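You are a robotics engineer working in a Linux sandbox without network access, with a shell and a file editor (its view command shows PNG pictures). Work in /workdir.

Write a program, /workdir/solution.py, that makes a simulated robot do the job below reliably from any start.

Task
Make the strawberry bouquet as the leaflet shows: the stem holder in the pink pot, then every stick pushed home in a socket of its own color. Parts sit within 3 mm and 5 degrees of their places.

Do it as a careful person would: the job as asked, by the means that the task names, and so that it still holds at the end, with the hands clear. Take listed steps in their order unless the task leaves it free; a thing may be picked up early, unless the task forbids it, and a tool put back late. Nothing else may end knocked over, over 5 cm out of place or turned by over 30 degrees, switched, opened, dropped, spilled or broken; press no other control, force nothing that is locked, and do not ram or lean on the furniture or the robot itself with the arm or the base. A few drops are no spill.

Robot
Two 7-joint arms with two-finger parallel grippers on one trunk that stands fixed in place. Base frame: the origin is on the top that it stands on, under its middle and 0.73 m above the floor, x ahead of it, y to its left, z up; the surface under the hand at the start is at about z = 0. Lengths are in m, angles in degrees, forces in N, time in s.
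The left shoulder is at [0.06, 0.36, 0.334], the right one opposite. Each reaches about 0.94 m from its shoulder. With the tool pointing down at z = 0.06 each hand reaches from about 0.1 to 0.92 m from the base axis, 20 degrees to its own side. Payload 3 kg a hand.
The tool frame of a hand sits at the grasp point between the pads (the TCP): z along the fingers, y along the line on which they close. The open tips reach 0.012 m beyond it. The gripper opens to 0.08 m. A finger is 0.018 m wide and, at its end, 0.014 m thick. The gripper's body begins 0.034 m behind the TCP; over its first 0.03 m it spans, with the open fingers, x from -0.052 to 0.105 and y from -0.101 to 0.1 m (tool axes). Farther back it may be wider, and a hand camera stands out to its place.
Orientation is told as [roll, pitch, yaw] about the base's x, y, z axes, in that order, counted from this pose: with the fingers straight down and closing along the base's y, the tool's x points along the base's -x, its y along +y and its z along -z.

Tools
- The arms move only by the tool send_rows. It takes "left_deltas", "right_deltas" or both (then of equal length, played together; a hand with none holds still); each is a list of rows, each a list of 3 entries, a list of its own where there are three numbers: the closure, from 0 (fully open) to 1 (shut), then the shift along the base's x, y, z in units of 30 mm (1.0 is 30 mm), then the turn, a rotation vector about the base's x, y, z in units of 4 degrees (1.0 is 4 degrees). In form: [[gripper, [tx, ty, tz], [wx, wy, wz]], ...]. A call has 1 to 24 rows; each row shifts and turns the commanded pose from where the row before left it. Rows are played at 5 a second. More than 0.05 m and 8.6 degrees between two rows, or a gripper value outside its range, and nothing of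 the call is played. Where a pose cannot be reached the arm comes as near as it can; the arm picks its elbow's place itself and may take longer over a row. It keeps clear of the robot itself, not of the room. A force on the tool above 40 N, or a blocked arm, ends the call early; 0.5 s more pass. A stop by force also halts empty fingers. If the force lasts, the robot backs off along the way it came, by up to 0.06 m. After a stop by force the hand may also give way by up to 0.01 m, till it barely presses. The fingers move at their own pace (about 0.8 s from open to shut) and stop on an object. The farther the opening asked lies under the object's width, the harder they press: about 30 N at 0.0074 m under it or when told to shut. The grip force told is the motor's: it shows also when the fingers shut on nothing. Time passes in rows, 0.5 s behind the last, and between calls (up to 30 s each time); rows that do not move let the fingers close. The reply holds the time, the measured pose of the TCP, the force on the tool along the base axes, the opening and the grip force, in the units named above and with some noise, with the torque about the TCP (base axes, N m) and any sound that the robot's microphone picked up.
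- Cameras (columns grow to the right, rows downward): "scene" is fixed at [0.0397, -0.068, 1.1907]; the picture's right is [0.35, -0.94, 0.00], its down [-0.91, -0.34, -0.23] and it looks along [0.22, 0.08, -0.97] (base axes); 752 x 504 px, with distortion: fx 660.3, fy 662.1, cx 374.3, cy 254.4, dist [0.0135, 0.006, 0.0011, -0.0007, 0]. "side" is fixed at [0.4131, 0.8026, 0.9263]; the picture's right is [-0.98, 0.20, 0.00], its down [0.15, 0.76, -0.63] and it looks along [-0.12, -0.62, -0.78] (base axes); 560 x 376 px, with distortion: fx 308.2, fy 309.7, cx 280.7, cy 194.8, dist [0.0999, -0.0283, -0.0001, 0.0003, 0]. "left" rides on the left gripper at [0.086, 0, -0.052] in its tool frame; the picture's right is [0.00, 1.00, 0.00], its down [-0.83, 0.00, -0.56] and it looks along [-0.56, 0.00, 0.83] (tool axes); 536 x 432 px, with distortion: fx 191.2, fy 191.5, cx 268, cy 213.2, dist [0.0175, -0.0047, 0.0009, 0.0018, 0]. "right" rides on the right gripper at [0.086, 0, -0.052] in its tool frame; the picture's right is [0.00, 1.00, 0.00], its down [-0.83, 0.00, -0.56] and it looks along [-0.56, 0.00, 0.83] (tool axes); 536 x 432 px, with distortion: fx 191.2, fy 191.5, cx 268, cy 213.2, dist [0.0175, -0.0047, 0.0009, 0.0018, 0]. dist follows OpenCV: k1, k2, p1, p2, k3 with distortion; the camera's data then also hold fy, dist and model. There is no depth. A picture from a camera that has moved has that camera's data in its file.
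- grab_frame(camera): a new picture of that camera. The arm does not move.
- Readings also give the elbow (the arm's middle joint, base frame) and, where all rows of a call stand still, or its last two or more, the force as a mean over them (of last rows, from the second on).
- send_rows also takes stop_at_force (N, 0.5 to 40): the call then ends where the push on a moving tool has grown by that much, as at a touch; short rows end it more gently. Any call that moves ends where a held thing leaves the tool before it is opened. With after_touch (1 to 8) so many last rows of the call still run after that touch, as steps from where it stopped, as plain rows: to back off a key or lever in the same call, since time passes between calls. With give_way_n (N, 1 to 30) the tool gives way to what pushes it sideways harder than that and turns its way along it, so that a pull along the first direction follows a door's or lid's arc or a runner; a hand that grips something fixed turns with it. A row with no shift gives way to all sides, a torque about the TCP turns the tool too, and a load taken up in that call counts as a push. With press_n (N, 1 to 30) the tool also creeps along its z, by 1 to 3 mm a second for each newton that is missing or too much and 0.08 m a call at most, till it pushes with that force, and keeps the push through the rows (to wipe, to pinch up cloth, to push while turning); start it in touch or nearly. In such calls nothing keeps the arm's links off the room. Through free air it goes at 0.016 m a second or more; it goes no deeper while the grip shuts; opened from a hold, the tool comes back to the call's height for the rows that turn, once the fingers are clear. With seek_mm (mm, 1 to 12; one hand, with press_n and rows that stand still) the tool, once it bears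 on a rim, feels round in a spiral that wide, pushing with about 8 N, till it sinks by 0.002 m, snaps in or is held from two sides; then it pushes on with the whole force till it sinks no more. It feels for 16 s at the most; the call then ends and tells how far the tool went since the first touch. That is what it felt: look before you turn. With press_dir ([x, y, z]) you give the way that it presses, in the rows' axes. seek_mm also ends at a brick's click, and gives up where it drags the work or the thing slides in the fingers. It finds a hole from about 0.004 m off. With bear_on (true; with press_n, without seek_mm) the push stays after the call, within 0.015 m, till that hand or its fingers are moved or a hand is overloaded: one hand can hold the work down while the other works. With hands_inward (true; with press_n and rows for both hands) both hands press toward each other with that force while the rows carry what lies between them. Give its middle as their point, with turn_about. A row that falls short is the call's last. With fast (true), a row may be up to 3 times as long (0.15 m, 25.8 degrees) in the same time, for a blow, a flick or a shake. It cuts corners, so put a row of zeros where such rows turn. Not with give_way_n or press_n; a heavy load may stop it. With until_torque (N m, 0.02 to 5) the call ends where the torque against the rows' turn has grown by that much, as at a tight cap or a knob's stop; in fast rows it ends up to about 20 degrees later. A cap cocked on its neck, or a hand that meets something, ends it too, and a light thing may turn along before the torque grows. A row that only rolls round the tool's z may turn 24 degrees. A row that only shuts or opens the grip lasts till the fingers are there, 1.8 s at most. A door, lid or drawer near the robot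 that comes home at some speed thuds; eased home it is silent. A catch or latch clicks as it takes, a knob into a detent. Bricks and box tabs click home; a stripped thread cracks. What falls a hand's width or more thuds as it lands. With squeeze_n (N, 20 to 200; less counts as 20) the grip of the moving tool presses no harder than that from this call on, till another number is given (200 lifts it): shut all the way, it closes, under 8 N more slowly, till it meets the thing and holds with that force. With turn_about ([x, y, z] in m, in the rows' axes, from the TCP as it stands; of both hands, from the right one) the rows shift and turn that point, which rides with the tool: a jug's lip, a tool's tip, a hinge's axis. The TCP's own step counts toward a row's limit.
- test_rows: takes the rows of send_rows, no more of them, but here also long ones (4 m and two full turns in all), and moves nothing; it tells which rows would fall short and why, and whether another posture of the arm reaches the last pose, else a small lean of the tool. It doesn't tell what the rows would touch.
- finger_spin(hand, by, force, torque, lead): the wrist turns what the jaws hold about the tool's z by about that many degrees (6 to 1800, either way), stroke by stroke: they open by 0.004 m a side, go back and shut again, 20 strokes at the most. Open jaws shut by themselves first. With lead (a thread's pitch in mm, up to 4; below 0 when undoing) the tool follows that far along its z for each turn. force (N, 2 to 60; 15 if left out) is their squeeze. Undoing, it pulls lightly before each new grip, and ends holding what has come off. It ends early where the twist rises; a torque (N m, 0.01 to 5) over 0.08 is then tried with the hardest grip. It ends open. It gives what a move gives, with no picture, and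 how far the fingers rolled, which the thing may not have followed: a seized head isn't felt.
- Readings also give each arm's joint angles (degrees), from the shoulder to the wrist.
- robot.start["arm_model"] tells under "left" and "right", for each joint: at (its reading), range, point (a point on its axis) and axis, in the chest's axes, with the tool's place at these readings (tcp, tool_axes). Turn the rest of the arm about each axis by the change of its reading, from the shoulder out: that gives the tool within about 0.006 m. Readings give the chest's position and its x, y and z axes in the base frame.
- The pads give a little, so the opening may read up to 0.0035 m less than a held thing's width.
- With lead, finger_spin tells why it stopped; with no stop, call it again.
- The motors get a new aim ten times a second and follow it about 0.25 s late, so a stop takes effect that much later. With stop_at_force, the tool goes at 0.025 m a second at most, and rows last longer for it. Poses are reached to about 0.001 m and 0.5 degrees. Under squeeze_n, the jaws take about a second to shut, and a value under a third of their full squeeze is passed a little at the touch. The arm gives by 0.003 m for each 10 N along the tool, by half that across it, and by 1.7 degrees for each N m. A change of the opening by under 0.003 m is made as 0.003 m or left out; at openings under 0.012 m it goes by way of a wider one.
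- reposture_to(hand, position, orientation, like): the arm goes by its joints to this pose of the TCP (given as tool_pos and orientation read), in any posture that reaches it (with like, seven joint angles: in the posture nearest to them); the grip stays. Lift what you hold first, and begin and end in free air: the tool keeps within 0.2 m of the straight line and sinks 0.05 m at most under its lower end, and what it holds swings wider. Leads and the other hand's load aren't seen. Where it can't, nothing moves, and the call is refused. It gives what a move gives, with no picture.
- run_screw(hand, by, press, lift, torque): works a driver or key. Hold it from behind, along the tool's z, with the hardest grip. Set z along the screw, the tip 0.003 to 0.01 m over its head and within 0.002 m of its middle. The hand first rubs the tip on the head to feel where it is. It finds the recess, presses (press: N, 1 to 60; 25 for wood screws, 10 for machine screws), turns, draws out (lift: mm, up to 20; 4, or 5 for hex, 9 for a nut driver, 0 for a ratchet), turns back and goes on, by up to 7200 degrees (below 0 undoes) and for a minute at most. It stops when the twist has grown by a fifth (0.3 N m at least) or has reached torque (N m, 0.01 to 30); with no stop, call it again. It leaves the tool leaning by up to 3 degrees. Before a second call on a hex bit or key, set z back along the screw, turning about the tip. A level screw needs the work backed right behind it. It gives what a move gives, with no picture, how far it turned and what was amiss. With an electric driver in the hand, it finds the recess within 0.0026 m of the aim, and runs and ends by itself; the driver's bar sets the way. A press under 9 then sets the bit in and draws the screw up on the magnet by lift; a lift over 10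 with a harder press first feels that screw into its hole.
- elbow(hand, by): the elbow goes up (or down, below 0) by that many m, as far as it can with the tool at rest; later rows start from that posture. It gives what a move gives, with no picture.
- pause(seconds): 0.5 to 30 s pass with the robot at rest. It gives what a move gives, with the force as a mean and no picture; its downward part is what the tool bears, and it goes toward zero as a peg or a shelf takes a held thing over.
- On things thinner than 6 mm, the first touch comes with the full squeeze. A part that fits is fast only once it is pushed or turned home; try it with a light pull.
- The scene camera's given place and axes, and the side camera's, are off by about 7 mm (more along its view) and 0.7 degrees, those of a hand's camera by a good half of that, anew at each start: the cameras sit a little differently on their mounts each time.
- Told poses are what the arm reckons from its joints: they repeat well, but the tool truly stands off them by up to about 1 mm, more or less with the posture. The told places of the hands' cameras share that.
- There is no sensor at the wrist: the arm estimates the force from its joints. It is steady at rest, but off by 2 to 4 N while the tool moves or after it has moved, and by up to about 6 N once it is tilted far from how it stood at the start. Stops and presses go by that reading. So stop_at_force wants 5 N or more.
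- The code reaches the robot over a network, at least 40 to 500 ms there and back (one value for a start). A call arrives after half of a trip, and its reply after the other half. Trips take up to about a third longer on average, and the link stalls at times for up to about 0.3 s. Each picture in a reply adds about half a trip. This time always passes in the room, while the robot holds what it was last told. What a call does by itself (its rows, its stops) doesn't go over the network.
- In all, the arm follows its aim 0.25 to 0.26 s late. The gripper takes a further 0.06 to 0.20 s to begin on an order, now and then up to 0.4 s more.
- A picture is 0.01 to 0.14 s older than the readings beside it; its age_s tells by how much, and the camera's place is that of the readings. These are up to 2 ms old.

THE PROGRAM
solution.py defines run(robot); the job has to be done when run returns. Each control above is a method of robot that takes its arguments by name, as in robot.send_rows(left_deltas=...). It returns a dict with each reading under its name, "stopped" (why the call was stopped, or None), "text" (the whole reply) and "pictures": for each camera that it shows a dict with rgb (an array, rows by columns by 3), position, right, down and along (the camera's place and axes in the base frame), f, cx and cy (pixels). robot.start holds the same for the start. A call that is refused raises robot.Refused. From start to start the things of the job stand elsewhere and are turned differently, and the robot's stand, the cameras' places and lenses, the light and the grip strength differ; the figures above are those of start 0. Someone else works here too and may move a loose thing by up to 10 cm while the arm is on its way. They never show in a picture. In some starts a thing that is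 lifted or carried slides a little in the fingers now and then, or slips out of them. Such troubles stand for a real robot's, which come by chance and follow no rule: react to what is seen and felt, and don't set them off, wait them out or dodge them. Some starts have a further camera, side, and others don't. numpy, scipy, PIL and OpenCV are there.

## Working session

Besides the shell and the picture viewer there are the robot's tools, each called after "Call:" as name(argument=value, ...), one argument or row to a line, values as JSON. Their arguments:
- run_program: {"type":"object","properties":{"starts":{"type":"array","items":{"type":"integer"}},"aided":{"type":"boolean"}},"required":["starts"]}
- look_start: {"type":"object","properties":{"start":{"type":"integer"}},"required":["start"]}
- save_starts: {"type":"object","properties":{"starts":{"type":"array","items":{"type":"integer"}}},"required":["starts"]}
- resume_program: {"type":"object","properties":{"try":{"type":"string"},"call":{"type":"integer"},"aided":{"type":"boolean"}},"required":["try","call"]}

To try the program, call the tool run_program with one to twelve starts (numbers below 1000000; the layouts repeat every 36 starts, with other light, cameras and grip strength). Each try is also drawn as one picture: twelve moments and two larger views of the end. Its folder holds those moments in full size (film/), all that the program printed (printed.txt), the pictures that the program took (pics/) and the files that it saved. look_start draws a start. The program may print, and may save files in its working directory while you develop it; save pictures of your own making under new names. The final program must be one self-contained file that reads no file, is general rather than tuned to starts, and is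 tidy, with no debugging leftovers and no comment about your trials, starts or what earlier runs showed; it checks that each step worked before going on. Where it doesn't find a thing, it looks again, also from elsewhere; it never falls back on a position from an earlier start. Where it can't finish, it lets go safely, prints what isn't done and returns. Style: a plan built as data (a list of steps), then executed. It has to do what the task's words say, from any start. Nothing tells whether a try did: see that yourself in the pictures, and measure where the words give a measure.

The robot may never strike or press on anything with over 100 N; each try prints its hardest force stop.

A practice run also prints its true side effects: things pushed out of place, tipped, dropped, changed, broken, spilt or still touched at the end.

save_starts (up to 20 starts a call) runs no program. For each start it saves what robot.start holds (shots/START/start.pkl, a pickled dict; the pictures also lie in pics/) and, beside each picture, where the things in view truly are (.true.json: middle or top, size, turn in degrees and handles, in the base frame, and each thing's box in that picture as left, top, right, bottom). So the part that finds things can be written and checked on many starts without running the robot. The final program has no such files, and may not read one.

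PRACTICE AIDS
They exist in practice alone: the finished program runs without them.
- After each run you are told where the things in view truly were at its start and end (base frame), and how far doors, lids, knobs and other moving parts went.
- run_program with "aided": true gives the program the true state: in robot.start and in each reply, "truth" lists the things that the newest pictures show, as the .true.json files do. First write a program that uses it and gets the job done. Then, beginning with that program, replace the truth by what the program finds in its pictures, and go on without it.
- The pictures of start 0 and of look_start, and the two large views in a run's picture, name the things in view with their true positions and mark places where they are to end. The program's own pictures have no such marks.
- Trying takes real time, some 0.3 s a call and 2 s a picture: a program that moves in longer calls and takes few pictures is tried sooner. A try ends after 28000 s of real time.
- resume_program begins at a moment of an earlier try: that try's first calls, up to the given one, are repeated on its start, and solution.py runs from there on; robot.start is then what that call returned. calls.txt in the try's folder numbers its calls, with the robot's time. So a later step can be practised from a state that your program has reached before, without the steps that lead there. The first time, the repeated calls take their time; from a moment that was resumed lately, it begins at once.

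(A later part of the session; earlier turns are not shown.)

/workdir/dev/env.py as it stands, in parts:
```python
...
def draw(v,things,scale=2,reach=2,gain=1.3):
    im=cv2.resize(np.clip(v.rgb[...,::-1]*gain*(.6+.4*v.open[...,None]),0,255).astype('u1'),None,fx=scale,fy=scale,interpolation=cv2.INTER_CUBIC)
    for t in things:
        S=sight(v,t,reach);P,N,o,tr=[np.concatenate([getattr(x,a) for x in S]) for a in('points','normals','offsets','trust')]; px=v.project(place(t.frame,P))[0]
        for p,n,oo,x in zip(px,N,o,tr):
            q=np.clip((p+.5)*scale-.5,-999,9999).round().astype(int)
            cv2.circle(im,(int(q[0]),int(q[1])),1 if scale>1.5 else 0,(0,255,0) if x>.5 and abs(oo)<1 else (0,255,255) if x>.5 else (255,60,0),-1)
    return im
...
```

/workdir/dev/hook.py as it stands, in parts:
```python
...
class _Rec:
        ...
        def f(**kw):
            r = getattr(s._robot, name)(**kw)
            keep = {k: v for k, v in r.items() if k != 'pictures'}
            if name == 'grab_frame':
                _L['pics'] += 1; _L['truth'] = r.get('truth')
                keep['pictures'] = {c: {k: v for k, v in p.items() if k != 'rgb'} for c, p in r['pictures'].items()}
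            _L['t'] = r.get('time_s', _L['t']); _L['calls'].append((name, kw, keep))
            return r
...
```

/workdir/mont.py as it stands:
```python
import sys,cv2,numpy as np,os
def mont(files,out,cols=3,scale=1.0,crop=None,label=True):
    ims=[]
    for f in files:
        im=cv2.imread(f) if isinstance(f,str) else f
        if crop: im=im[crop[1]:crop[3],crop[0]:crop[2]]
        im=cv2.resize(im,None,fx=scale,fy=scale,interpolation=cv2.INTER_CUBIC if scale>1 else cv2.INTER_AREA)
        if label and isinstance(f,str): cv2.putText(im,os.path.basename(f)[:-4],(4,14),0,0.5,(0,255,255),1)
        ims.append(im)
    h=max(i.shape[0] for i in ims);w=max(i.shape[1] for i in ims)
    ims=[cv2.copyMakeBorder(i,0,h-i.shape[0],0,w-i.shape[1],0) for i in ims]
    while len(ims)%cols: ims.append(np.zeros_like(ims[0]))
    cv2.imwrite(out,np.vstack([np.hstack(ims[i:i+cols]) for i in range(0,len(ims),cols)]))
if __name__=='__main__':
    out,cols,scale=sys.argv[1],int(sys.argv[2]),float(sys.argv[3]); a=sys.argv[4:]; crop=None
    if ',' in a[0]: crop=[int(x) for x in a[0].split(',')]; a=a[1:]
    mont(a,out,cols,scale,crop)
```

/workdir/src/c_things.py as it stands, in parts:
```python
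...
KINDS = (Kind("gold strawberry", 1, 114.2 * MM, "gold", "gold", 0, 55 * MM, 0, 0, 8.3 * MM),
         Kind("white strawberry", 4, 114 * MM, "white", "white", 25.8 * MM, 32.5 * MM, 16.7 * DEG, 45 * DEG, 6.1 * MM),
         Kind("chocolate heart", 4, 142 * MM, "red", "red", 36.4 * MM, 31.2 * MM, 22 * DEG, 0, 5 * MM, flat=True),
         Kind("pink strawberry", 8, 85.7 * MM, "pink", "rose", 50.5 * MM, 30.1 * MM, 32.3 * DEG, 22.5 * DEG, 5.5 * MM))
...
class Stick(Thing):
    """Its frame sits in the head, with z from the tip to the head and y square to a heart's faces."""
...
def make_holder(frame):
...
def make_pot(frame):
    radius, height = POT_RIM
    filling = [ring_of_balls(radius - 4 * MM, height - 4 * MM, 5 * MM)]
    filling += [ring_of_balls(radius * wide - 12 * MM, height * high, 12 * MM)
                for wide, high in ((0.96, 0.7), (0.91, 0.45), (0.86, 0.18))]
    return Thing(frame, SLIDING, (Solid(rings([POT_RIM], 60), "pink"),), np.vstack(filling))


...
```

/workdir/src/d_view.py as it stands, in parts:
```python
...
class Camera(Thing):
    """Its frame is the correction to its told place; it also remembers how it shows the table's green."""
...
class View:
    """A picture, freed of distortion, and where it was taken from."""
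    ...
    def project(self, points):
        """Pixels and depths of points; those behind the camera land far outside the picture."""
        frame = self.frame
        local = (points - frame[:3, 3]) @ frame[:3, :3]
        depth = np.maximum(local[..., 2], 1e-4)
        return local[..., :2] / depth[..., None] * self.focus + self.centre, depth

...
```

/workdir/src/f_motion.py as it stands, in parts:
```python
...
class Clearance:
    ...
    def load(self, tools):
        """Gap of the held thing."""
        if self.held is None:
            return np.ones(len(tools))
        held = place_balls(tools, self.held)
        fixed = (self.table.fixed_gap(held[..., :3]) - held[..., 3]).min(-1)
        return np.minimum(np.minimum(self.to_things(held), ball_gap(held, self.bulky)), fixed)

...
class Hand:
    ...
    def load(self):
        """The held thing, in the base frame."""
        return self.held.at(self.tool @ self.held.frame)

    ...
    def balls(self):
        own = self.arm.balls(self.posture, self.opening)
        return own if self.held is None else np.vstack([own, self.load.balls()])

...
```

```bash
cd /workdir && cat > dev/rec.py <<'E'
exec(open('/workdir/dev/env.py').read())
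def rec(run): 
    d=glob.glob(f'/workdir/runs/{run}')[0]; R=pickle.load(open(d+'/rec.pkl','rb')); R['dir']=d; return R
E
cat > /tmp/d.py <<'E'
exec(open('/workdir/dev/rec.py').read())
for r in ('013_start0','013_start1','013_start3','013_start6'):
    R=rec(r); last=R['start']; n=0; bad=0
    for i,(c,kw,rep) in enumerate(R['calls']):
        if c=='reposture_to':
            h=kw['hand']; q=np.array(rep[h+'_joint angles']); n+=1
            if np.abs(q-kw['like']).max()>4: print(r,i,h,'from',np.round(last[h+'_joint angles']),'like',np.round(kw['like']),'got',np.round(q),rep['stopped'],'dt %.1f'%(rep['time_s']-last['time_s']))
        if c!='grab_frame': last=rep
    print(n)
print(R['start']['arm_model']['left']['range'],R['start']['arm_model']['right']['range'])
E
python3 /tmp/d.py; grep -n -i refus runs/013_start1/calls.txt | head
```

```text
013_start0 1 right from [  9.   2.   6. 109.  -0.  69.  14.] like [ 50.  -5. -47.  92.   0.  95.   5.] got [ 43.  -4. -41.  92.   1.  95.   4.] None dt 2.4
013_start0 18 left from [ 34.   9.   5. 127.  26.  70.  35.] like [ 42.   2. -27. 109.  13.  82.  13.] got [ 37.   2. -22. 109.  13.  82.  13.] None dt 3.2
013_start0 38 right from [ 30.   6.  -6. 106.  14.  77.  30.] like [ 50.  -5. -47.  92.   0.  95.   5.] got [ 43.  -4. -40.  92.   1.  95.   4.] None dt 2.4
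013_start0 39 right from [ 43.  -4. -40.  92.   1.  95.   4.] like [ 50.  -5. -47.  92.   0.  95.   5.] got [ 43.  -4. -40.  92.   1.  95.   4.] None dt 13.1
013_start0 41 left from [ 48.  -5. -58.  92.   0.  95. -10.] like [ 29.  -3. -18. 119.   1.  65. -78.] got [ 37.  -3. -26. 119.   0.  65. -78.] None dt 2.7
013_start0 42 left from [ 37.  -3. -26. 119.   0.  65. -78.] like [  10.   -1.   23.  146.    1.   35. -146.] got [  20.   -1.   13.  146.    0.   35. -146.] None dt 2.7
013_start0 52 left from [   7.    2.   25.  147.   -1.   32. -144.] like [ 22.  -0.  25. 148.   1.  32. -87.] got [ 16.  -0.  32. 148.   1.  32. -87.] None dt 3.0
013_start0 59 right from [ 43.  -4. -40.  92.   1.  95.   4.] like [ 50.  -5. -47.  92.   0.  95.   5.] got [ 43.  -4. -40.  92.   1.  95.   4.] None dt 1.8
013_start0 60 left from [ 36.  -2.  27. 150.   3.  32. -29.] like [ 43.  -4. -16. 121.   1.  64. -20.] got [ 36.  -3. -10. 121.   2.  64. -20.] None dt 2.4
013_start0 61 left from [ 36.  -3. -10. 121.   2.  64. -20.] like [ 50.  -5. -60.  92.  -0.  95. -10.] got [ 45.  -5. -56.  92.   0.  95. -10.] None dt 2.3
013_start0 77 left from [ -9.   9.  49. 122.  21.  74.  44.] like [ 20.   2.  -5. 107.  10.  85.  17.] got [ 12.   2.   3. 107.  10.  85.  18.] None dt 3.2
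013_start0 96 left from [ 48.  -4. -58.  92.   0.  95. -10.] like [ 41.  -3. -15. 121.   1.  64. -64.] got [ 47.  -3. -21. 120.   1.  64. -64.] None dt 15.9
013_start0 97 left from [ 47.  -3. -21. 120.   1.  64. -64.] like [  34.   -2.   29.  149.    2.   33. -119.] got [  48.   -2.   15.  149.    2.   33. -118.] None dt 2.4
013_start0 134 right from [ 26. -11.  17. 157. -18.  14. -51.] like [ 36. -18.  12. 159. -15. -12.   3.] got [ 38. -18.  11. 159. -10. -12.  -1.] None dt 2.9
013_start0 146 right from [ 50. -20. -23. 128.  -5.  48.   2.] like [ 50.  -5. -47.  92.   0.  95.   5.] got [ 46.  -5. -43.  92.   0.  95.   5.] None dt 2.2
013_start0 148 right from [ 46.  -5. -43.  92.   0.  95.   5.] like [ 50.  -5. -47.  92.   0.  95.   5.] got [ 46.  -5. -43.  92.   0.  95.   5.] None dt 1.7
013_start0 161 right from [ 46.  -5. -43.  92.   0.  95.   5.] like [ 50.  -5. -47.  92.   0.  95.   5.] got [ 46.  -5. -43.  92.   0.  95.   5.] None dt 4.1
013_start0 171 right from [ 46.  -5. -43.  92.   0.  95.   5.] like [ 50.  -5. -47.  92.   0.  95.   5.] got [ 46.  -5. -43.  92.   0.  95.   5.] None dt 2.1
013_start0 183 right from [ 46.  -5. -43.  92.   0.  95.   5.] like [ 50.  -5. -47.  92.   0.  95.   5.] got [ 46.  -5. -43.  92.   0.  95.   5.] None dt 3.7
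013_start0 194 right from [ 46.  -5. -43.  92.   0.  95.   5.] like [ 50.  -5. -47.  92.   0.  95.   5.] got [ 46.  -5. -43.  92.   0.  95.   5.] None dt 2.2
013_start0 216 right from [ 46.  -5. -43.  92.   0.  95.   5.] like [ 50.  -5. -47.  92.   0.  95.   5.] got [ 46.  -5. -43.  92.   0.  95.   5.] None dt 3.7
013_start0 221 right from [ 45.  -5. -43.  92.   0.  95.   5.] like [ 50.  -5. -47.  92.   0.  95.   5.] got [ 45.  -5. -43.  92.   0.  95.   5.] None dt 1.0
013_start0 233 left from [ 31.   6.  12. 121. -13.  87. -17.] like [ 34.  -6.   5. 145.  14.  74.  15.] got [ 28.  -6.  10. 145.  14.  74.  14.] None dt 1.8
013_start0 239 left from [-12.  12.  48. 129.  22.  64.  44.] like [ 19.   3.  -6. 111.  11.  80.  17.] got [ 14.   3.  -0. 111.  11.  79.  17.] None dt 3.2
013_start0 261 right from [  5.  15.  38. 125.  28.  58.  55.] like [ 50.  -5. -47.  92.   0.  95.   5.] got [ 46.  -4. -43.  92.   1.  95.   5.] None dt 3.9
013_start0 262 right from [ 46.  -4. -43.  92.   1.  95.   5.] like [ 50.  -5. -47.  92.   0.  95.   5.] got [ 46.  -4. -43.  92.   1.  95.   5.] None dt 11.8
013_start0 266 left from [ 73.   3. -10. 105. -27.  38. -88.] like [ 62.  -1. -35.  99. -14.  67. -49.] got [ 50.  -1. -24.  99. -14.  66. -49.] None dt 2.5
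013_start0 268 right from [ 46.  -4. -43.  92.   1.  95.   5.] like [ 50.  -5. -47.  92.   0.  95.   5.] got [ 46.  -4. -43.  92.   1.  95.   5.] None dt 1.1
013_start0 282 left from [  4. -20.  40. 139.  10.  91.  -8.] like [ 30.   3.   7. 125.  25.  77.  38.] got [ 22.   3.  15. 125.  25.  77.  38.] None dt 2.1
013_start0 285 left from [ 29.   9.   9. 127.  26.  70.  35.] like [ 39.   2. -25. 110.  13.  82.  13.] got [ 29.   2. -15. 109.  13.  82.  13.] None dt 2.5
013_start0 286 left from [ 29.   2. -15. 109.  13.  82.  13.] like [ 50.  -5. -60.  92.  -0.  95. -10.] got [ 44.  -4. -55.  92.   1.  95. -11.] None dt 2.4
013_start0 311 left from [ 74.   3. -10. 106. -27.  38. -88.] like [ 62.  -1. -35.  99. -14.  66. -49.] got [ 51.  -1. -24.  99. -13.  66. -49.] None dt 2.5
013_start0 328 left from [ 18. -22.  11. 151.  25.  80.  28.] like [  6.   2.  30. 137.  36.  60.  45.] got [ 10.   2.  25. 137.  36.  60.  45.] None dt 1.6
013_start0 330 left from [ 10.   2.  25. 137.  36.  60.  45.] like [ 30.  -1. -17. 114.  18.  78.  17.] got [ -1.  -1.  13. 115.  19.  78.  17.] None dt 2.9
013_start0 348 left from [ 10. -23.  19. 151.  28.  81.  27.] like [-22.   1.  55. 131.  38.  71.  55.] got [-16.   1.  50. 131.  38.  71.  55.] None dt 2.0
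013_start0 351 left from [-18.  11.  53. 133.  33.  61.  55.] like [ 16.   3.  -3. 113.  17.  78.  22.] got [ 11.   3.   2. 113.  16.  78.  23.] None dt 3.2
013_start0 374 right from [ 21.  21.  23. 113.  21.  70.  45.] like [ 50.  -5. -47.  92.   0.  95.   5.] got [ 45.  -4. -42.  92.   0.  95.   4.] None dt 3.7
013_start0 375 right from [ 45.  -4. -42.  92.   0.  95.   4.] like [ 50.  -5. -47.  92.   0.  95.   5.] got [ 45.  -4. -42.  92.   0.  95.   4.] None dt 12.0
204
013_start1 17 left from [ 36.   9.   3. 126.  27.  70.  36.] like [ 43.   2. -29. 109.  13.  82.  13.] got [ 36.   2. -21. 109.  13.  82.  13.] None dt 2.1
013_start1 37 right from [ 29.   6.  -4. 107.  14.  77.  30.] like [ 50.  -5. -47.  92.   0.  95.   5.] got [ 42.  -4. -40.  92.   1.  95.   4.] None dt 1.9
013_start1 38 right from [ 42.  -4. -40.  92.   1.  95.   4.] like [ 50.  -5. -47.  92.   0.  95.   5.] got [ 42.  -4. -40.  92.   1.  95.   4.] None dt 12.1
013_start1 51 left from [ 24.   7.   9. 139.  -2.  34.  30.] like [ 33.   3.  15. 144.  -0.  33. -55.] got [ 26.   3.  22. 144.  -1.  33. -54.] None dt 3.2
013_start1 52 left from [ 26.   3.  22. 144.  -1.  33. -54.] like [  42.   -1.   22.  149.    2.   32. -140.] got [  33.   -2.   31.  149.    2.   32. -140.] None dt 2.8
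013_start1 64 left from [  8.   1.  55. 146.  -2.  40.  -5.] like [ 29.  -2.  -3. 119.  -1.  67.  -8.] got [ 20.  -2.   7. 119.  -1.  67.  -8.] None dt 2.7
013_start1 72 right from [ 44.  -7. -12. 125.   2.  66.  -5.] like [ 50.  -5. -47.  92.   0.  95.   5.] got [ 46.  -5. -43.  92.   1.  95.   4.] None dt 2.0
013_start1 73 right from [ 46.  -5. -43.  92.   1.  95.   4.] like [ 50.  -5. -47.  92.   0.  95.   5.] got [ 46.  -4. -43.  92.   1.  95.   4.] None dt 3.1
013_start1 84 right from [ 46.  -4. -43.  92.   1.  95.   4.] like [ 50.  -5. -47.  92.   0.  95.   5.] got [ 46.  -4. -43.  92.   1.  95.   4.] None dt 1.3
013_start1 96 right from [ 46.  -4. -43.  92.   1.  95.   4.] like [ 50.  -5. -47.  92.   0.  95.   5.] got [ 46.  -4. -43.  92.   1.  95.   4.] None dt 5.0
013_start1 97 left from [  27.    7.   26.  120.   16.   79. -148.] like [ 39.   1. -17. 106.   8.  87. -79.] got [ 24.   1.  -2. 106.   8.  87. -79.] None dt 2.6
013_start1 99 right from [ 46.  -4. -43.  92.   1.  95.   4.] like [ 50.  -5. -47.  92.   0.  95.   5.] got [ 46.  -4. -43.  92.   1.  95.   4.] None dt 0.9
013_start1 102 left from [ 19.  11. -34. 126. -11.  75. -25.] like [ 17. -10. -43. 146.  -6.  76.   5.] got [ 13. -10. -39. 146.  -6.  76.   4.] None dt 2.1
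013_start1 117 left from [ 19.   5.  -4. 108.   8.  80.  18.] like [ 50.  -5. -60.  92.  -0.  95. -10.] got [ 46.  -4. -56.  92.   1.  95. -11.] None dt 2.4
013_start1 131 right from [ 25.  23.  34. 100. -26.  93. -18.] like [ 72.   2. -15. 124.   4.  87.   5.] got [ 66.   2.  -9. 124.   4.  87.   5.] None dt 2.2
013_start1 154 left from [ 31.   5.  11. 121. -13.  86. -17.] like [ 34.  -6.   5. 145.  14.  74.  15.] got [ 29.  -7.  10. 145.  14.  74.  15.] None dt 1.6
013_start1 160 left from [-14.  12.  50. 129.  21.  64.  45.] like [ 18.   3.  -5. 111.  11.  80.  17.] got [ 14.   4.  -1. 110.  10.  80.  18.] None dt 2.6
013_start1 182 right from [ 13.  24.  34. 111.  14.  72.  45.] like [ 50.  -5. -47.  92.   0.  95.   5.] got [ 46.  -5. -43.  92.   0.  95.   4.] None dt 3.4
013_start1 183 right from [ 46.  -5. -43.  92.   0.  95.   4.] like [ 50.  -5. -47.  92.   0.  95.   5.] got [ 46.  -5. -43.  92.   0.  95.   4.] None dt 12.9
013_start1 188 right from [ 46.  -5. -43.  92.   0.  95.   4.] like [ 50.  -5. -47.  92.   0.  95.   5.] got [ 46.  -5. -43.  92.   0.  95.   4.] None dt 0.9
013_start1 202 left from [ 22. -15.   8. 155.  25.  70.  25.] like [ 30.   3.   7. 125.  25.  77.  38.] got [ 25.   4.  12. 124.  25.  78.  38.] None dt 2.1
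013_start1 203 left from [ 25.   4.  12. 124.  25.  78.  38.] like [ 30.   9.   8. 127.  26.  70.  35.] got [ 25.   9.  12. 127.  25.  70.  36.] None dt 1.0
013_start1 205 left from [ 25.   9.  12. 127.  25.  70.  36.] like [ 38.   2. -24. 110.  13.  82.  13.] got [ 33.   2. -19. 110.  13.  82.  13.] None dt 2.2
013_start1 232 left from [ 45. -14. -22. 104.   3.  80. -67.] like [ 50.  -5. -60.  92.  -0.  95. -10.] got [ 46.  -4. -56.  92.   1.  95. -10.] None dt 2.2
013_start1 251 left from [  4.   2.  32. 137.  35.  60.  45.] like [ 27.  -1. -14. 115.  18.  78.  18.] got [ -7.  -1.  20. 114.  19.  78.  17.] None dt 2.5
013_start1 267 left from [ 13. -16.  18. 155.  29.  70.  25.] like [-22.   1.  55. 131.  38.  71.  55.] got [-15.   1.  48. 131.  38.  71.  55.] None dt 2.2
179
013_start3 19 right from [ 46.  -5. -43.  92.   0.  95.   5.] like [ 65.   5. -66. 135.  -5.  76. -15.] got [ 61.   4. -61. 135.  -6.  76. -14.] None dt 2.0
013_start3 40 left from [ 47.  -4. -57.  92.   0.  95. -11.] like [ 31.  -3. -21. 120.   1.  65. -76.] got [ 36.  -4. -26. 120.   0.  65. -76.] None dt 2.4
013_start3 41 left from [ 36.  -4. -26. 120.   0.  65. -76.] like [  15.   -2.   15.  148.    1.   35. -142.] got [  32.   -2.   -2.  148.   -0.   35. -141.] None dt 2.4
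013_start3 42 left from [  32.   -2.   -2.  148.   -0.   35. -141.] like [ 41.  -4. -31. 120.  -0.  65. -75.] got [ 35.  -4. -25. 120.   0.  65. -76.] None dt 2.3
013_start3 43 left from [ 35.  -4. -25. 120.   0.  65. -76.] like [ 50.  -5. -60.  92.  -0.  95. -10.] got [ 45.  -4. -55.  92.   1.  95. -10.] None dt 2.3
013_start3 79 left from [ 48.  -5. -58.  92.   0.  95. -10.] like [ 32.  -4. -22. 120.   1.  65. -76.] got [ 39.  -4. -29. 120.   0.  65. -76.] None dt 2.3
013_start3 80 left from [ 39.  -4. -29. 120.   0.  65. -76.] like [  16.   -2.   15.  148.    1.   35. -142.] got [  28.   -2.    3.  148.    0.   35. -141.] None dt 2.4
013_start3 102 left from [-17.   3.  75. 146.  -7.  40.  -6.] like [ 17.  -1.   8. 119.  -3.  67.  -8.] got [ -7.  -1.  32. 119.  -3.  68.  -8.] None dt 2.8
013_start3 103 left from [ -7.  -1.  32. 119.  -3.  68.  -8.] like [ 50.  -5. -60.  92.  -0.  95. -10.] got [ 46.  -4. -56.  92.   0.  95. -10.] None dt 3.4
013_start3 120 left from [ 67.   9. -32. 128.  34.  70.  35.] like [ 58.   2. -46. 110.  17.  82.  13.] got [ 52.   2. -40. 110.  17.  82.  13.] None dt 1.6
013_start3 122 right from [ 46.  -5. -44.  92.   0.  95.   4.] like [-36.   5.  39. 132. -17.  76. -15.] got [-28.   4.  31. 133. -16.  76. -15.] None dt 3.2
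013_start3 139 right from [ 26.   5.  -3. 108.  14.  76.  30.] like [ 50.  -5. -47.  92.   0.  95.   5.] got [ 43.  -4. -41.  92.   1.  95.   4.] None dt 2.6
013_start3 140 right from [ 43.  -4. -41.  92.   1.  95.   4.] like [ 50.  -5. -47.  92.   0.  95.   5.] got [ 43.  -4. -41.  92.   1.  95.   4.] None dt 11.8
013_start3 152 right from [ 43.  -4. -41.  92.   1.  95.   4.] like [ 50.  -5. -47.  92.   0.  95.   5.] got [ 43.  -4. -41.  92.   1.  95.   4.] None dt 1.1
013_start3 163 right from [ 43.  -4. -41.  92.   1.  95.   4.] like [ 50.  -5. -47.  92.   0.  95.   5.] got [ 43.  -4. -41.  92.   1.  95.   4.] None dt 3.3
013_start3 173 right from [ 43.  -4. -41.  92.   1.  95.   4.] like [ 50.  -5. -47.  92.   0.  95.   5.] got [ 43.  -4. -41.  92.   1.  95.   4.] None dt 1.5
013_start3 198 right from [ 43.  -4. -41.  92.   1.  95.   4.] like [ 50.  -5. -47.  92.   0.  95.   5.] got [ 43.  -4. -41.  92.   1.  95.   4.] None dt 2.1
013_start3 209 right from [ 43.  -4. -41.  92.   1.  95.   4.] like [ 50.  -5. -47.  92.   0.  95.   5.] got [ 43.  -4. -41.  92.   1.  95.   4.] None dt 1.4
013_start3 221 right from [ 43.  -4. -41.  92.   1.  95.   4.] like [ 50.  -5. -47.  92.   0.  95.   5.] got [ 43.  -4. -41.  92.   1.  95.   4.] None dt 1.7
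013_start3 233 right from [ 43.  -4. -41.  92.   1.  95.   4.] like [ 50.  -5. -47.  92.   0.  95.   5.] got [ 43.  -4. -41.  92.   1.  95.   4.] None dt 1.4
013_start3 250 right from [ 54.  -7.  -4. 131.  65.  29.  42.] like [ 36.   2.   9. 126.  43.  55. -53.] got [ 49.   2.  -4. 126.  44.  56. -53.] None dt 3.1
013_start3 262 right from [  19.   17.   22.  115.   16.   84. -144.] like [ 35.   6. -12. 103.   8.  90. -69.] got [ 29.   6.  -7. 103.   8.  90. -69.] None dt 2.5
013_start3 263 right from [ 29.   6.  -7. 103.   8.  90. -69.] like [ 50.  -5. -47.  92.   0.  95.   5.] got [ 41.  -5. -39.  92.   1.  95.   4.] None dt 2.5
013_start3 279 left from [ 50.   6. -13. 126.  27.  74.  35.] like [ 50.   1. -36. 109.  14.  85.  13.] got [ 36.   0. -22. 109.  14.  85.  13.] None dt 1.5
013_start3 281 right from [ 41.  -4. -39.  92.   1.  95.   4.] like [ -5.   6.   7. 129. -13.  77. -15.] got [  1.   6.   0. 129. -12.  77. -16.] None dt 2.2
013_start3 294 right from [ 55.  13.   1. 106. -17.  91. -27.] like [ 81.   0. -15. 131.   3.  79.  15.] got [ 71.   0.  -6. 131.   3.  79.  15.] None dt 1.7
013_start3 320 right from [ 20. -10.   8. 122.  52.  61.  21.] like [ 50.  -5. -47.  92.   0.  95.   5.] got [ 46.  -5. -43.  92.   0.  95.   4.] None dt 2.3
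013_start3 322 right from [ 46.  -5. -43.  92.   0.  95.   4.] like [ 50.  -5. -47.  92.   0.  95.   5.] got [ 46.  -5. -43.  92.   0.  95.   5.] None dt 1.0
013_start3 333 left from [ -6. -30.   8. 141.   7. 102.   6.] like [-34.   5.  51. 128. -16.  81. -15.] got [-29.   4.  46. 128. -16.  81. -16.] None dt 2.0
013_start3 345 left from [ 61. -26.  -6. 140.   3.  82.   1.] like [ 62. -13. -27. 129.  27.  78.  60.] got [ 58. -13. -23. 128.  27.  78.  60.] None dt 2.2
013_start3 346 left from [ 58. -13. -23. 128.  27.  78.  60.] like [ 63.  -9. -27. 133.  29.  71.  55.] got [ 58.  -9. -22. 133.  30.  71.  54.] None dt 0.9
013_start3 379 right from [ 20. -31.  -5. 151.  62.  46.  74.] like [ 50.  -5. -47.  92.   0.  95.   5.] got [ 44.  -4. -42.  92.   0.  95.   4.] None dt 2.4
013_start3 381 right from [ 44.  -4. -42.  92.   0.  95.   4.] like [ 50.  -5. -47.  92.   0.  95.   5.] got [ 44.  -4. -42.  92.   1.  95.   5.] None dt 1.0
013_start3 383 left from [ 68. -10. -29. 131.  28.  28. -89.] like [ 50.  -5. -60.  92.  -0.  95. -10.] got [ 44.  -4. -54.  92.   1.  95. -11.] None dt 2.8
013_start3 409 right from [ 44.  -4. -42.  92.   0.  95.   5.] like [ 14.   4. -13. 132. -11.  76. -15.] got [ 19.   4. -18. 132. -10.  76. -15.] None dt 2.0
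013_start3 422 right from [ 24.  26.  32.  95. -20.  97.  -8.] like [ 17.  -7.  40. 137.  18.  74.  25.] got [ 22.  -7.  35. 137.  17.  74.  25.] None dt 2.0
013_start3 427 right from [ 42.  23.   2. 106.  24.  78.  35.] like [ 50.  -5. -47.  92.   0.  95.   5.] got [ 46.  -4. -43.  92.   1.  95.   5.] None dt 3.0
013_start3 428 right from [ 46.  -4. -43.  92.   1.  95.   5.] like [ 50.  -5. -47.  92.   0.  95.   5.] got [ 45.  -4. -43.  92.   1.  95.   4.] None dt 11.0
013_start3 431 right from [ 45.  -4. -43.  92.   1.  95.   4.] like [ -4.  -4.  43. 120.  37.  54.  64.] got [  2.  -4.  37. 120.  36.  54.  65.] None dt 3.3
013_start3 436 right from [  2.  -4.  37. 120.  36.  54.  65.] like [ 50.  -5. -47.  92.   0.  95.   5.] got [ 45.  -4. -43.  92.   0.  95.   4.] None dt 3.2
216
013_start6 0 left from [ 12.   5.   5. 106.  -0.  69.  17.] like [ 50.  -5. -60.  92.  -0.  95. -10.] got [ 44.  -4. -55.  92.   1.  95. -11.] None dt 2.9
013_start6 1 right from [  5. -21.   6. 138.   3.  63.  10.] like [ 50.  -5. -47.  92.   0.  95.   5.] got [ 45.  -5. -42.  92.   0.  95.   5.] None dt 2.2
013_start6 17 left from [ 39.  10.   0. 126.  27.  70.  35.] like [ 44.   2. -30. 109.  14.  82.  13.] got [ 40.   2. -26. 109.  14.  83.  13.] None dt 1.7
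013_start6 19 right from [ 45.  -5. -42.  92.   0.  95.   5.] like [ 64.   6. -64. 134.  -4.  76. -15.] got [ 57.   6. -57. 134.  -5.  76. -14.] None dt 2.0
013_start6 37 right from [ 28.   6.  -4. 107.  13.  77.  30.] like [ 50.  -5. -47.  92.   0.  95.   5.] got [ 45.  -5. -42.  92.   1.  95.   5.] None dt 2.0
013_start6 38 right from [ 45.  -5. -42.  92.   1.  95.   5.] like [ 50.  -5. -47.  92.   0.  95.   5.] got [ 45.  -5. -42.  92.   1.  95.   5.] None dt 13.5
013_start6 40 left from [ 48.  -4. -58.  92.   0.  95. -10.] like [ 37.  -2. -26. 118.   0.  65. -38.] got [ 47.  -2. -35. 118.  -1.  65. -37.] None dt 1.8
013_start6 41 left from [ 47.  -2. -35. 118.  -1.  65. -37.] like [ 26.   0.   7. 144.  -0.  35. -65.] got [ 55.   0. -23. 144.   0.  35. -65.] None dt 2.0
013_start6 42 left from [ 55.   0. -23. 144.   0.  35. -65.] like [ 53.  -2. -41. 118.   0.  65. -38.] got [ 42.  -2. -31. 118.   1.  65. -37.] None dt 1.5
013_start6 44 right from [ 44.  -5. -42.  92.   1.  95.   5.] like [ 50.  -5. -47.  92.   0.  95.   5.] got [ 44.  -5. -42.  92.   1.  95.   5.] None dt 0.9
013_start6 59 left from [ -6.  15.  48. 126.  18.  66.  45.] like [ 22.   5.  -6. 109.   9.  80.  18.] got [ 17.   5.  -2. 109.   9.  80.  18.] None dt 2.4
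013_start6 60 left from [ 17.   5.  -2. 109.   9.  80.  18.] like [ 50.  -5. -60.  92.  -0.  95. -10.] got [ 44.  -4. -55.  92.   1.  95. -11.] None dt 2.4
013_start6 77 right from [ 22.  22.  25. 111.  19.  70.  45.] like [ 50.  -5. -47.  92.   0.  95.   5.] got [ 44.  -5. -42.  92.   0.  95.   5.] None dt 2.9
013_start6 78 right from [ 44.  -5. -42.  92.   0.  95.   5.] like [ 50.  -5. -47.  92.   0.  95.   5.] got [ 44.  -5. -42.  92.   0.  95.   5.] None dt 13.9
013_start6 89 left from [ 15.   3.  18. 144.  -2.  32.  34.] like [ 29.   4.  27. 142.  -4.  34. -61.] got [ 23.   5.  34. 142.  -5.  34. -60.] None dt 3.2
013_start6 101 left from [  8.   8.  48. 139. -11.  42.  -5.] like [ 29.   2.  -6. 116.  -6.  68.  -8.] got [ 19.   2.   4. 116.  -6.  68.  -7.] None dt 2.4
013_start6 109 right from [ 16.  -6.  12. 121.   4.  67. -10.] like [ 50.  -5. -47.  92.   0.  95.   5.] got [ 44.  -5. -41.  92.   0.  95.   5.] None dt 2.3
013_start6 110 right from [ 44.  -5. -41.  92.   0.  95.   5.] like [ 50.  -5. -47.  92.   0.  95.   5.] got [ 44.  -5. -41.  92.   0.  95.   4.] None dt 3.5
013_start6 111 left from [ 49.  -5. -59.  92.   0.  95. -10.] like [ 61.   0. -54.  96.  -4.  93. -13.] got [ 55.   1. -47.  96.  -4.  93. -13.] None dt 1.9
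013_start6 122 right from [ 43.  -5. -41.  92.   0.  95.   4.] like [ 50.  -5. -47.  92.   0.  95.   5.] got [ 43.  -5. -41.  92.   0.  95.   4.] None dt 1.1
013_start6 133 right from [ 43.  -5. -41.  92.   0.  95.   4.] like [ 50.  -5. -47.  92.   0.  95.   5.] got [ 43.  -5. -41.  92.   0.  95.   4.] None dt 4.7
013_start6 143 right from [ 43.  -5. -41.  92.   0.  95.   4.] like [ 50.  -5. -47.  92.   0.  95.   5.] got [ 43.  -5. -41.  92.   0.  95.   4.] None dt 1.6
013_start6 145 left from [ 56.  12.  19. 120. -27.  51. -85.] like [ 64.  -4.   8. 139. -30.  54. -34.] got [ 55.  -4.  17. 140. -29.  53. -35.] None dt 2.0
013_start6 155 right from [ 43.  -5. -41.  92.   0.  95.   4.] like [ 50.  -5. -47.  92.   0.  95.   5.] got [ 43.  -5. -41.  92.   0.  95.   4.] None dt 3.7
013_start6 157 left from [ 52.  -9.  15. 129. -25.  64. -48.] like [  57.   15.   16.  108.  -20.   56. -103.] got [  53.   15.   20.  108.  -21.   57. -102.] None dt 2.1
013_start6 167 right from [ 43.  -5. -41.  92.   0.  95.   4.] like [ 50.  -5. -47.  92.   0.  95.   5.] got [ 43.  -5. -41.  92.   0.  95.   4.] None dt 1.4
013_start6 179 right from [ 43.  -5. -41.  92.   0.  95.   4.] like [ 50.  -5. -47.  92.   0.  95.   5.] got [ 43.  -5. -41.  92.   0.  95.   4.] None dt 3.0
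013_start6 192 right from [ 43.  -5. -41.  92.   0.  95.   4.] like [ 50.  -5. -47.  92.   0.  95.   5.] got [ 43.  -5. -41.  92.   0.  95.   4.] None dt 1.4
013_start6 224 right from [  25.   25.   11.  104.   22.  102. -146.] like [ 37.  10. -18.  98.  11.  98. -71.] got [ 34.  10. -14.  98.  10.  98. -70.] None dt 2.5
013_start6 225 right from [ 34.  10. -14.  98.  10.  98. -70.] like [ 50.  -5. -47.  92.   0.  95.   5.] got [ 41.  -4. -38.  92.   1.  95.   4.] None dt 2.6
013_start6 242 left from [ 56.  -5. -44. 117.  19.  76.  22.] like [ 50.  -5. -60.  92.  -0.  95. -10.] got [ 42.  -4. -53.  92.   1.  95. -11.] None dt 1.7
013_start6 243 right from [ 41.  -4. -38.  92.   1.  95.   4.] like [ -6.   3.   1. 128.  -4.  83.  -5.] got [  1.   3.  -5. 128.  -4.  83.  -5.] None dt 2.3
013_start6 251 right from [ 14. -26.   9. 165.  27.  71.  25.] like [ 27.   6.   8. 120. -19.  86. -38.] got [ 21.   7.  14. 120. -20.  86. -37.] None dt 2.5
013_start6 264 right from [ 13.  12.  26. 113.  32.  77.  58.] like [ 50.  -5. -47.  92.   0.  95.   5.] got [ 45.  -5. -43.  92.   0.  95.   5.] None dt 2.9
013_start6 318 left from [ 13.  22.  31. 110. -24.  86. -25.] like [ 39.  -7.  26. 100. -47.  67. -50.] got [ 34.  -8.  30. 100. -46.  67. -51.] None dt 2.3
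013_start6 327 left from [ 35. -10.  -0. 135.  34.  70.  54.] like [ 50.  -5. -60.  92.  -0.  95. -10.] got [ 46.  -5. -56.  92.   0.  95. -10.] None dt 2.7
013_start6 348 right from [40. 22.  9. 98. 13. 90. 27.] like [ 50.  -5. -47.  92.   0.  95.   5.] got [ 46.  -4. -44.  92.   1.  95.   4.] None dt 2.5
013_start6 349 right from [ 46.  -4. -44.  92.   1.  95.   4.] like [ 50.  -5. -47.  92.   0.  95.   5.] got [ 46.  -4. -44.  92.   1.  95.   4.] None dt 10.6
013_start6 362 right from [ 47. -14. -21. 118.  42.  53.  48.] like [ 50.  -5. -47.  92.   0.  95.   5.] got [ 45.  -4. -43.  92.   1.  95.   4.] None dt 2.0
013_start6 364 right from [ 45.  -4. -43.  92.   1.  95.   4.] like [ 50.  -5. -47.  92.   0.  95.   5.] got [ 45.  -4. -43.  92.   1.  95.   4.] None dt 0.9
013_start6 375 left from [ -6. -30.   8. 141.   8. 102.   6.] like [-34.   5.  51. 128. -16.  81. -15.] got [-29.   5.  46. 128. -16.  82. -15.] None dt 2.0
013_start6 387 left from [ 59. -13. -23. 128.  28.  78.  60.] like [ 63.  -9. -27. 133.  29.  71.  55.] got [ 58.  -9. -23. 133.  30.  71.  54.] None dt 1.0
013_start6 419 right from [ 52. -20. -12. 146.  44.  34.  68.] like [ 50.  -5. -47.  92.   0.  95.   5.] got [ 44.  -4. -42.  92.   1.  95.   4.] None dt 2.4
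013_start6 421 right from [ 44.  -4. -42.  92.   1.  95.   4.] like [ 50.  -5. -47.  92.   0.  95.   5.] got [ 44.  -4. -42.  92.   1.  95.   4.] None dt 1.0
013_start6 438 left from [-14.   7.  46. 111.   8.  96.  22.] like [ 18.   1.  -7. 101.   4.  96.   6.] got [  2.   1.   9. 101.   4.  95.   6.] None dt 2.3
230
[[-164.0, 164.0], [-99.0, 99.0], [-164.0, 164.0], [6.0, 174.0], [-164.0, 164.0], [-33.0, 179.0], [-209.0, 119.0]] [[-164.0, 164.0], [-99.0, 99.0], [-164.0, 164.0], [6.0, 174.0], [-164.0, 164.0], [-33.0, 179.0], [-209.0, 119.0]]
```

```bash
cd /workdir && sed -i 's/,/ /g; s/\.0\([] ]\)/\1/g' runs/013*/log.txt; cut -c1-150 runs/013_start3/log.txt | tail -n +22 | grep -v "holder ok" | head -70
```

```text
 237.2     hold#53 gold ok n 2 sup [0.59 0.59] at [1.3 -0.5 4.9] tip [-14.4 2.3 118] open 31.6 err [-2.2 2.1 -1.3] tilt -1
 239.7     hold#54 gold ok n 3 sup [0.59 0.54] at [1.2 -0.2 5.1] tip [-14.7 2.1 118.1] open 31.6 err [-1.5 1.7 -2.2] tilt -1
 243.3     touch short 2.9 F [1.5 0.3 0.2]
 247.6     see#55 gold ok sup [0.34 0.3] [0.69 0.27] d [-3.1 -0.9 -0] err [-1.7 0.6 -0.5] tilt -0
 250.9   GRASP left white [0.261 -0.311 0.12] set [0 -10 210 0 4 0 8] cost 0.6 exit 1 call 164
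 254.5     see#56 white ok sup [0.31 0.59] [0.32 0.59] d [0 0.1 -0] err [-2.1 -0.3 0.2] tilt -0
 257.3     see#57 white ok sup [0.21 0.34] [0.22 0.35] d [0 0.1 -0] err [-2 -0.2 0.2] tilt -0
 260.4     shut 32.3 of 35.0
 265.6     hold#58 white ok n 1 sup [0.54 0.66] at [0.9 0.6 5.1] tip [-16.6 -0.7 117.8] open 32.3 err [-1.1 2.4 -1.6] tilt -0
 265.6   INSERT left 3 cost -0 call 173
 270     hold#59 white ok n 2 sup [0.65 0.73] at [1 0.6 4.8] tip [-16.5 -0.6 117.4] open 32.3 err [-1.1 1.8 -1.5] tilt 1
 272.4     hold#60 white ok n 3 sup [0.7 0.69] at [1.4 0.5 4.6] tip [-16.4 -0.6 117.2] open 32.3 err [-0.9 2.5 -1.4] tilt 1
 274.8     touch short 28.6 F [2.1 0.8 0.9]
 275.8     hold#61 white ok n 1 sup [0.72 0.7] at [1.6 0.5 4.5] tip [-16 -0.7 117.1] open 32.3 err [-1.1 2.7 -1.2] tilt 1
 276.8     hold#62 white ok n 2 sup [0.72 0.73] at [1.8 0.5 4.3] tip [-16.1 -0.7 116.9] open 32.3 err [-0.9 2.8 -0.5] tilt 1
 279.1     touch short 28.5 F [0 -0.2 -0.1]
 280.1     hold#63 white ok n 1 sup [0.69 0.73] at [1.8 0.5 4.2] tip [-16.3 -1.2 116.8] open 32.3 err [-1.1 1.8 -0.5] tilt 0
 282.5     touch short 28.7 F [1.1 0.9 -1.1]
 283.5     hold#64 white ok n 1 sup [0.71 0.74] at [1.9 0.5 4] tip [-13.6 -2.8 116.9] open 32.3 err [-0.5 3.2 -1.1] tilt 2
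 287.2     touch short 3.2 F [1 -0.8 -0.6]
 291.5     see#65 white ok sup [0.09 0.17] [0.12 0.76] d [13.1 -6.8 2.7] true ?
 293.6   GRASP left white [0.277 -0.369 0.119] set [0 -10 240 0 4 0 8] cost 1 exit 1 call 199
 298.5     see#66 white ok sup [0.3 0.6] [0.33 0.6] d [0.1 0.2 0] err [-1.8 0.1 -0.1] tilt -0
 301.1     see#67 white ok sup [0.23 0.32] [0.31 0.32] d [0.1 0.3 0.1] err [-1.7 0.3 -0.1] tilt -0
 304.4     shut 32.8 of 35.0
 309.6     hold#68 white ok n 1 sup [0.32 0.79] at [0.9 -0.1 4.2] tip [-17.9 -0.4 116.7] open 32.8 err [-2.2 2.3 -1.1] tilt -1
 309.6   INSERT left 4 cost 0 call 209
 315.6     hold#69 white ok n 2 sup [0.49 0.83] at [1.1 0.3 3.7] tip [-16.8 -0.4 116.2] open 32.8 err [-1.4 0.4 -1.7] tilt 1
 318.1     hold#70 white ok n 3 sup [0.59 0.83] at [1.4 0.5 3.4] tip [-17.3 -0.5 115.9] open 32.8 err [-1.5 0.9 -1.5] tilt 0
 326.1     see#71 white ok sup [0.16 0.16] [0.56 0.57] d [-0.2 -6.3 -1.9] err [-1.7 1.1 -0.1] tilt -0
 327.8   GRASP left white [0.18 -0.273 0.016] set [85 90 225 0 2 0 9] cost 4.1 exit 1 call 222
 332.5     see#72 white ok sup [0.23 0.32] [0.23 0.65] d [-0.2 0.1 -0.4] err [-2.3 -0.5 0.5] tilt -1
 335.3     see#73 white ok sup [0.25 0.85] [0.27 0.86] d [-0.1 0.2 -0.2] err [-2.3 -0.3 0.4] tilt -0
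 339.4     shut 2.9 of 4.0
 344.4     hold#74 white ok n 1 sup [0.6 0.68] at [-83.5 -1.9 1.9] tip [30.4 1 2.7] open 2.9 err [-4.3 0.9 3] tilt -4
 349.1     hold#75 white ok n 1 sup [0.56 0.88] at [-83.6 -0.2 1.9] tip [30.4 0.5 2.7] open 2.9 err [-2.2 1.4 3.2] tilt -4
 349.1   GRASP right white [0.427 0.105 0.382] set [0 20 270 0 4 0 8] cost 0.6 exit None call 237
 353.5     see#76 white ok sup [0.14 0.17] [0.71 0.84] d [-1.7 -2.7 -4.3] err [-1.9 -0.6 0.1] tilt -1
 356.2     see#77 white ok sup [0.34 0.66] [0.34 0.74] d [-0 -0.1 0.3] err [-1.8 -0.7 0.3] tilt -2
 359.6     shut 32.8 of 35.0
 366.5     hold#78 white ok n 1 sup [0.4 0.91] at [-0.7 0.3 2] tip [44.6 4.1 106.6] open 32.8 err [-2.2 -0.8 1.2] tilt -1
 366.5   INSERT right 1 cost 0 call 249
 373.6     hold#79 white NOT SEEN n 1 sup [0.28 0.37] at [-0.7 0.3 2] tip [44.6 4.1 106.6] open 32.8 err [-1.9 -0.1 0.9] tilt 1
 376.1     hold#80 white ok n 1 sup [0.22 0.45] at [0.5 6.1 1.1] tip [45.8 0.2 105.5] open 32.8 err [-0.7 -3.8 1.7] tilt 1
 379.8     touch short 3.5 F [3.9 0.6 2.9]
 384.1     see#81 white NOT SEEN sup [0.15 0.18] [0.15 0.18] d [0 0 0] true ?
Setback: the stick does not stand in its socket.
 432.9 SURVEY pics 82-95 sticks 17 loose 6 planted 2 seated True
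 446.1   GRASP left white [0.283 -0.175 0.016] set [100 110 150 0 2 0 9] cost 5.1 exit 1 call 302
 452.8     see#96 white ok sup [0.33 0.09] [0.34 0.09] d [0.1 0.2 0.4] err [-1.5 -0 1.7] tilt -1
 455.3     see#97 white ok sup [0.29 0.09] [0.28 0.91] d [-1.5 1 1.2] err [-2.8 0.1 4.9] tilt 2
 459.2     shut 2.8 of 4.0
 464.2     hold#98 white ok n 1 sup [0.6 0.6] at [-92.7 0.1 40.8] tip [12.5 -0 -3.2] open 2.8 err [-3.6 -3.5 9] tilt -1
 469.2     hold#99 white ok n 2 sup [0.6 0.6] at [-92.7 0.1 40.8] tip [12.5 -0 -3.2] open 2.8 err [-3.9 2.3 15.5] tilt -7
 469.2   GRASP right white [0.485 0.045 0.397] set [0 40 195 0 4 0 8] cost 0.7 exit None call 315
 472.6     see#100 white ok sup [0.09 0.14] [0.32 0.91] d [-2.7 -8.7 -12.6] err [-4.7 -4.2 7.9] tilt -4
Setback: a thing has moved.
 476.7     hold#101 white ok n 3 sup [0.6 0.6] at [-92.7 0.1 40.8] tip [12.5 -0 -3.2] open 2.8 err [-3.9 2.3 19.5] tilt -10
 537.4 SURVEY pics 102-115 sticks 16 loose 5 planted 2 seated True
 553.7     hold#116 white ok n 3 sup [0.5 0.6] at [-92.7 0.1 40.8] tip [12.5 -0 -3.2] open 2.9 err [-10.6 2.9 21.3] tilt -13
 553.7   GRASP right white [0.482 -0.116 0.346] set [0 30 135 0 4 0 8] cost 0.6 exit None call 374
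 557.1     see#117 white ok sup [0.07 0.15] [0.19 0.76] d [4.3 -6.3 -8.4] err [-5.9 -3.7 15.7] tilt -9
Setback: a thing has moved.
 561.3     hold#118 white ok n 3 sup [0.5 0.6] at [-92.7 0.1 40.8] tip [12.5 -0 -3.2] open 2.9 err [-10.7 3 21.5] tilt -13
 621.9 SURVEY pics 119-132 sticks 16 loose 5 planted 2 seated True
 636.9     hold#133 white ok n 3 sup [0.54 0.6] at [-92.7 0.1 40.8] tip [12.5 -0 -3.2] open 2.9 err [5.5 13.8 27.1] tilt -17
 636.9   GRASP right white [0.453 0.094 0.317] set [0 40 195 0 4 0 8] cost 0.7 exit None call 431
 641     see#134 white NOT SEEN sup [0.07 0.13] [0.07 0.13] d [0 0 0] err [7.1 13 25.7] tilt -17
Setback: a thing is not where it was seen.
left: [('plant_stick'  'white strawberry')  ('plant_stick'  'white strawberry')  ('plant_stick'  'white strawberry')  ('make_room'  'chocolate heart')
```

```bash
cd /workdir && cat >> dev/rec.py <<'E'
KBY={k.colour:k for k in KINDS}
def pic(R,i):
    if 'P' not in R:
        R['P']=[None]+[next(iter(rep['pictures'].items())) for c,kw,rep in R['calls'] if c=='grab_frame']
        R['F']=[None]+[f for f in sorted(glob.glob(R['dir']+'/pics/*.png')) if not f.split('/')[-1].startswith('000')]
    p=dict(R['P'][i][1]); p['rgb']=cv2.imread(R['F'][i])[...,::-1].copy(); return p
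def mkview(R,d):
    c=Camera(); c.frame=d['cam']; c.green=d['green']; p=pic(R,d['pic']); v=View(p,c); v.told=d['told']; v.open=cv2.imdecode(d['open'],0).astype('f4'); v.rgb=cv2.undistort(p['rgb'],v.lens,np.array(p['dist'])); v.pic=d['pic']; return v
def mkthing(d):
    t=make_holder(d['frame']) if d['name']=='holder' else make_pot(d['frame']) if d['name']=='pot' else Stick(KBY[d['name']],d['frame'],d['racked'],d['socket'])
    t.hinge=d['hinge']; t.leeway=d['leeway']; return t
def events(R,what,pics=None): return [e for e in R['events'] if e['what']==what and (pics is None or e['views'][-1]['pic'] in pics)]
def show(R,e,size=110,scale=3,gain=1.3,which='after'):
    v=mkview(R,e['views'][-1]); t=mkthing(e[which]); im=draw(v,[t],scale,gain=gain)
    px=v.project(t.balls()[:,:3])[0].clip(0,[535,431]); c=((px.min(0)+px.max(0))/2).clip(size,[536-size,432-size]).astype(int)
    im=im[(c[1]-size)*scale:(c[1]+size)*scale,(c[0]-size)*scale:(c[0]+size)*scale].copy(); cv2.putText(im,'%s#%d'%(e['what'],v.pic),(4,16),0,.6,(0,255,255),2); return im
E
cat > dev/show.py <<'E'
exec(open('/workdir/dev/rec.py').read())
R=rec(sys.argv[1]); ims=[]
for a in sys.argv[2:]:
    ims+=[show(R,e,90) for e in events(R,'hold' if a[0]=='h' else 'find',[int(a[1:])])]
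mont(ims,'/workdir/v/a.png',min(3,len(ims)))
E
python3 dev/show.py 013_start0 h52 h53 h54 h58 h59 h60; python3 - <<'E'
import pickle
R=pickle.load(open('/workdir/runs/013_start0/rec.pkl','rb'))
for c,kw,rep in R['calls'][54:58]: print(c,rep.get('stopped'),rep.get('left_force'),rep.get('left_tool_pos'), [l for l in rep['text'].splitlines() if 'sound' in l or 'heard' in l])
E
ls runs/013_start0/pics | sed -n '9,12p'
```

```text
grab_frame None None None []
send_rows None [-0.5, -0.8, -1.8] [0.2624, -0.0253, 0.115] []
send_rows stopped in row 3 (left hand): the force on the tool changed by as much as was asked; the commanded pose now lies on the row's line, as far along as the tool got [-0.5, 1.7, -0.1] [0.2622, -0.0248, 0.1087] []
send_rows None [0.7, 1.1, -2.7] [0.2615, -0.0251, 0.1657] []
005_left.json
005_left.png
009_left.json
009_left.png
```

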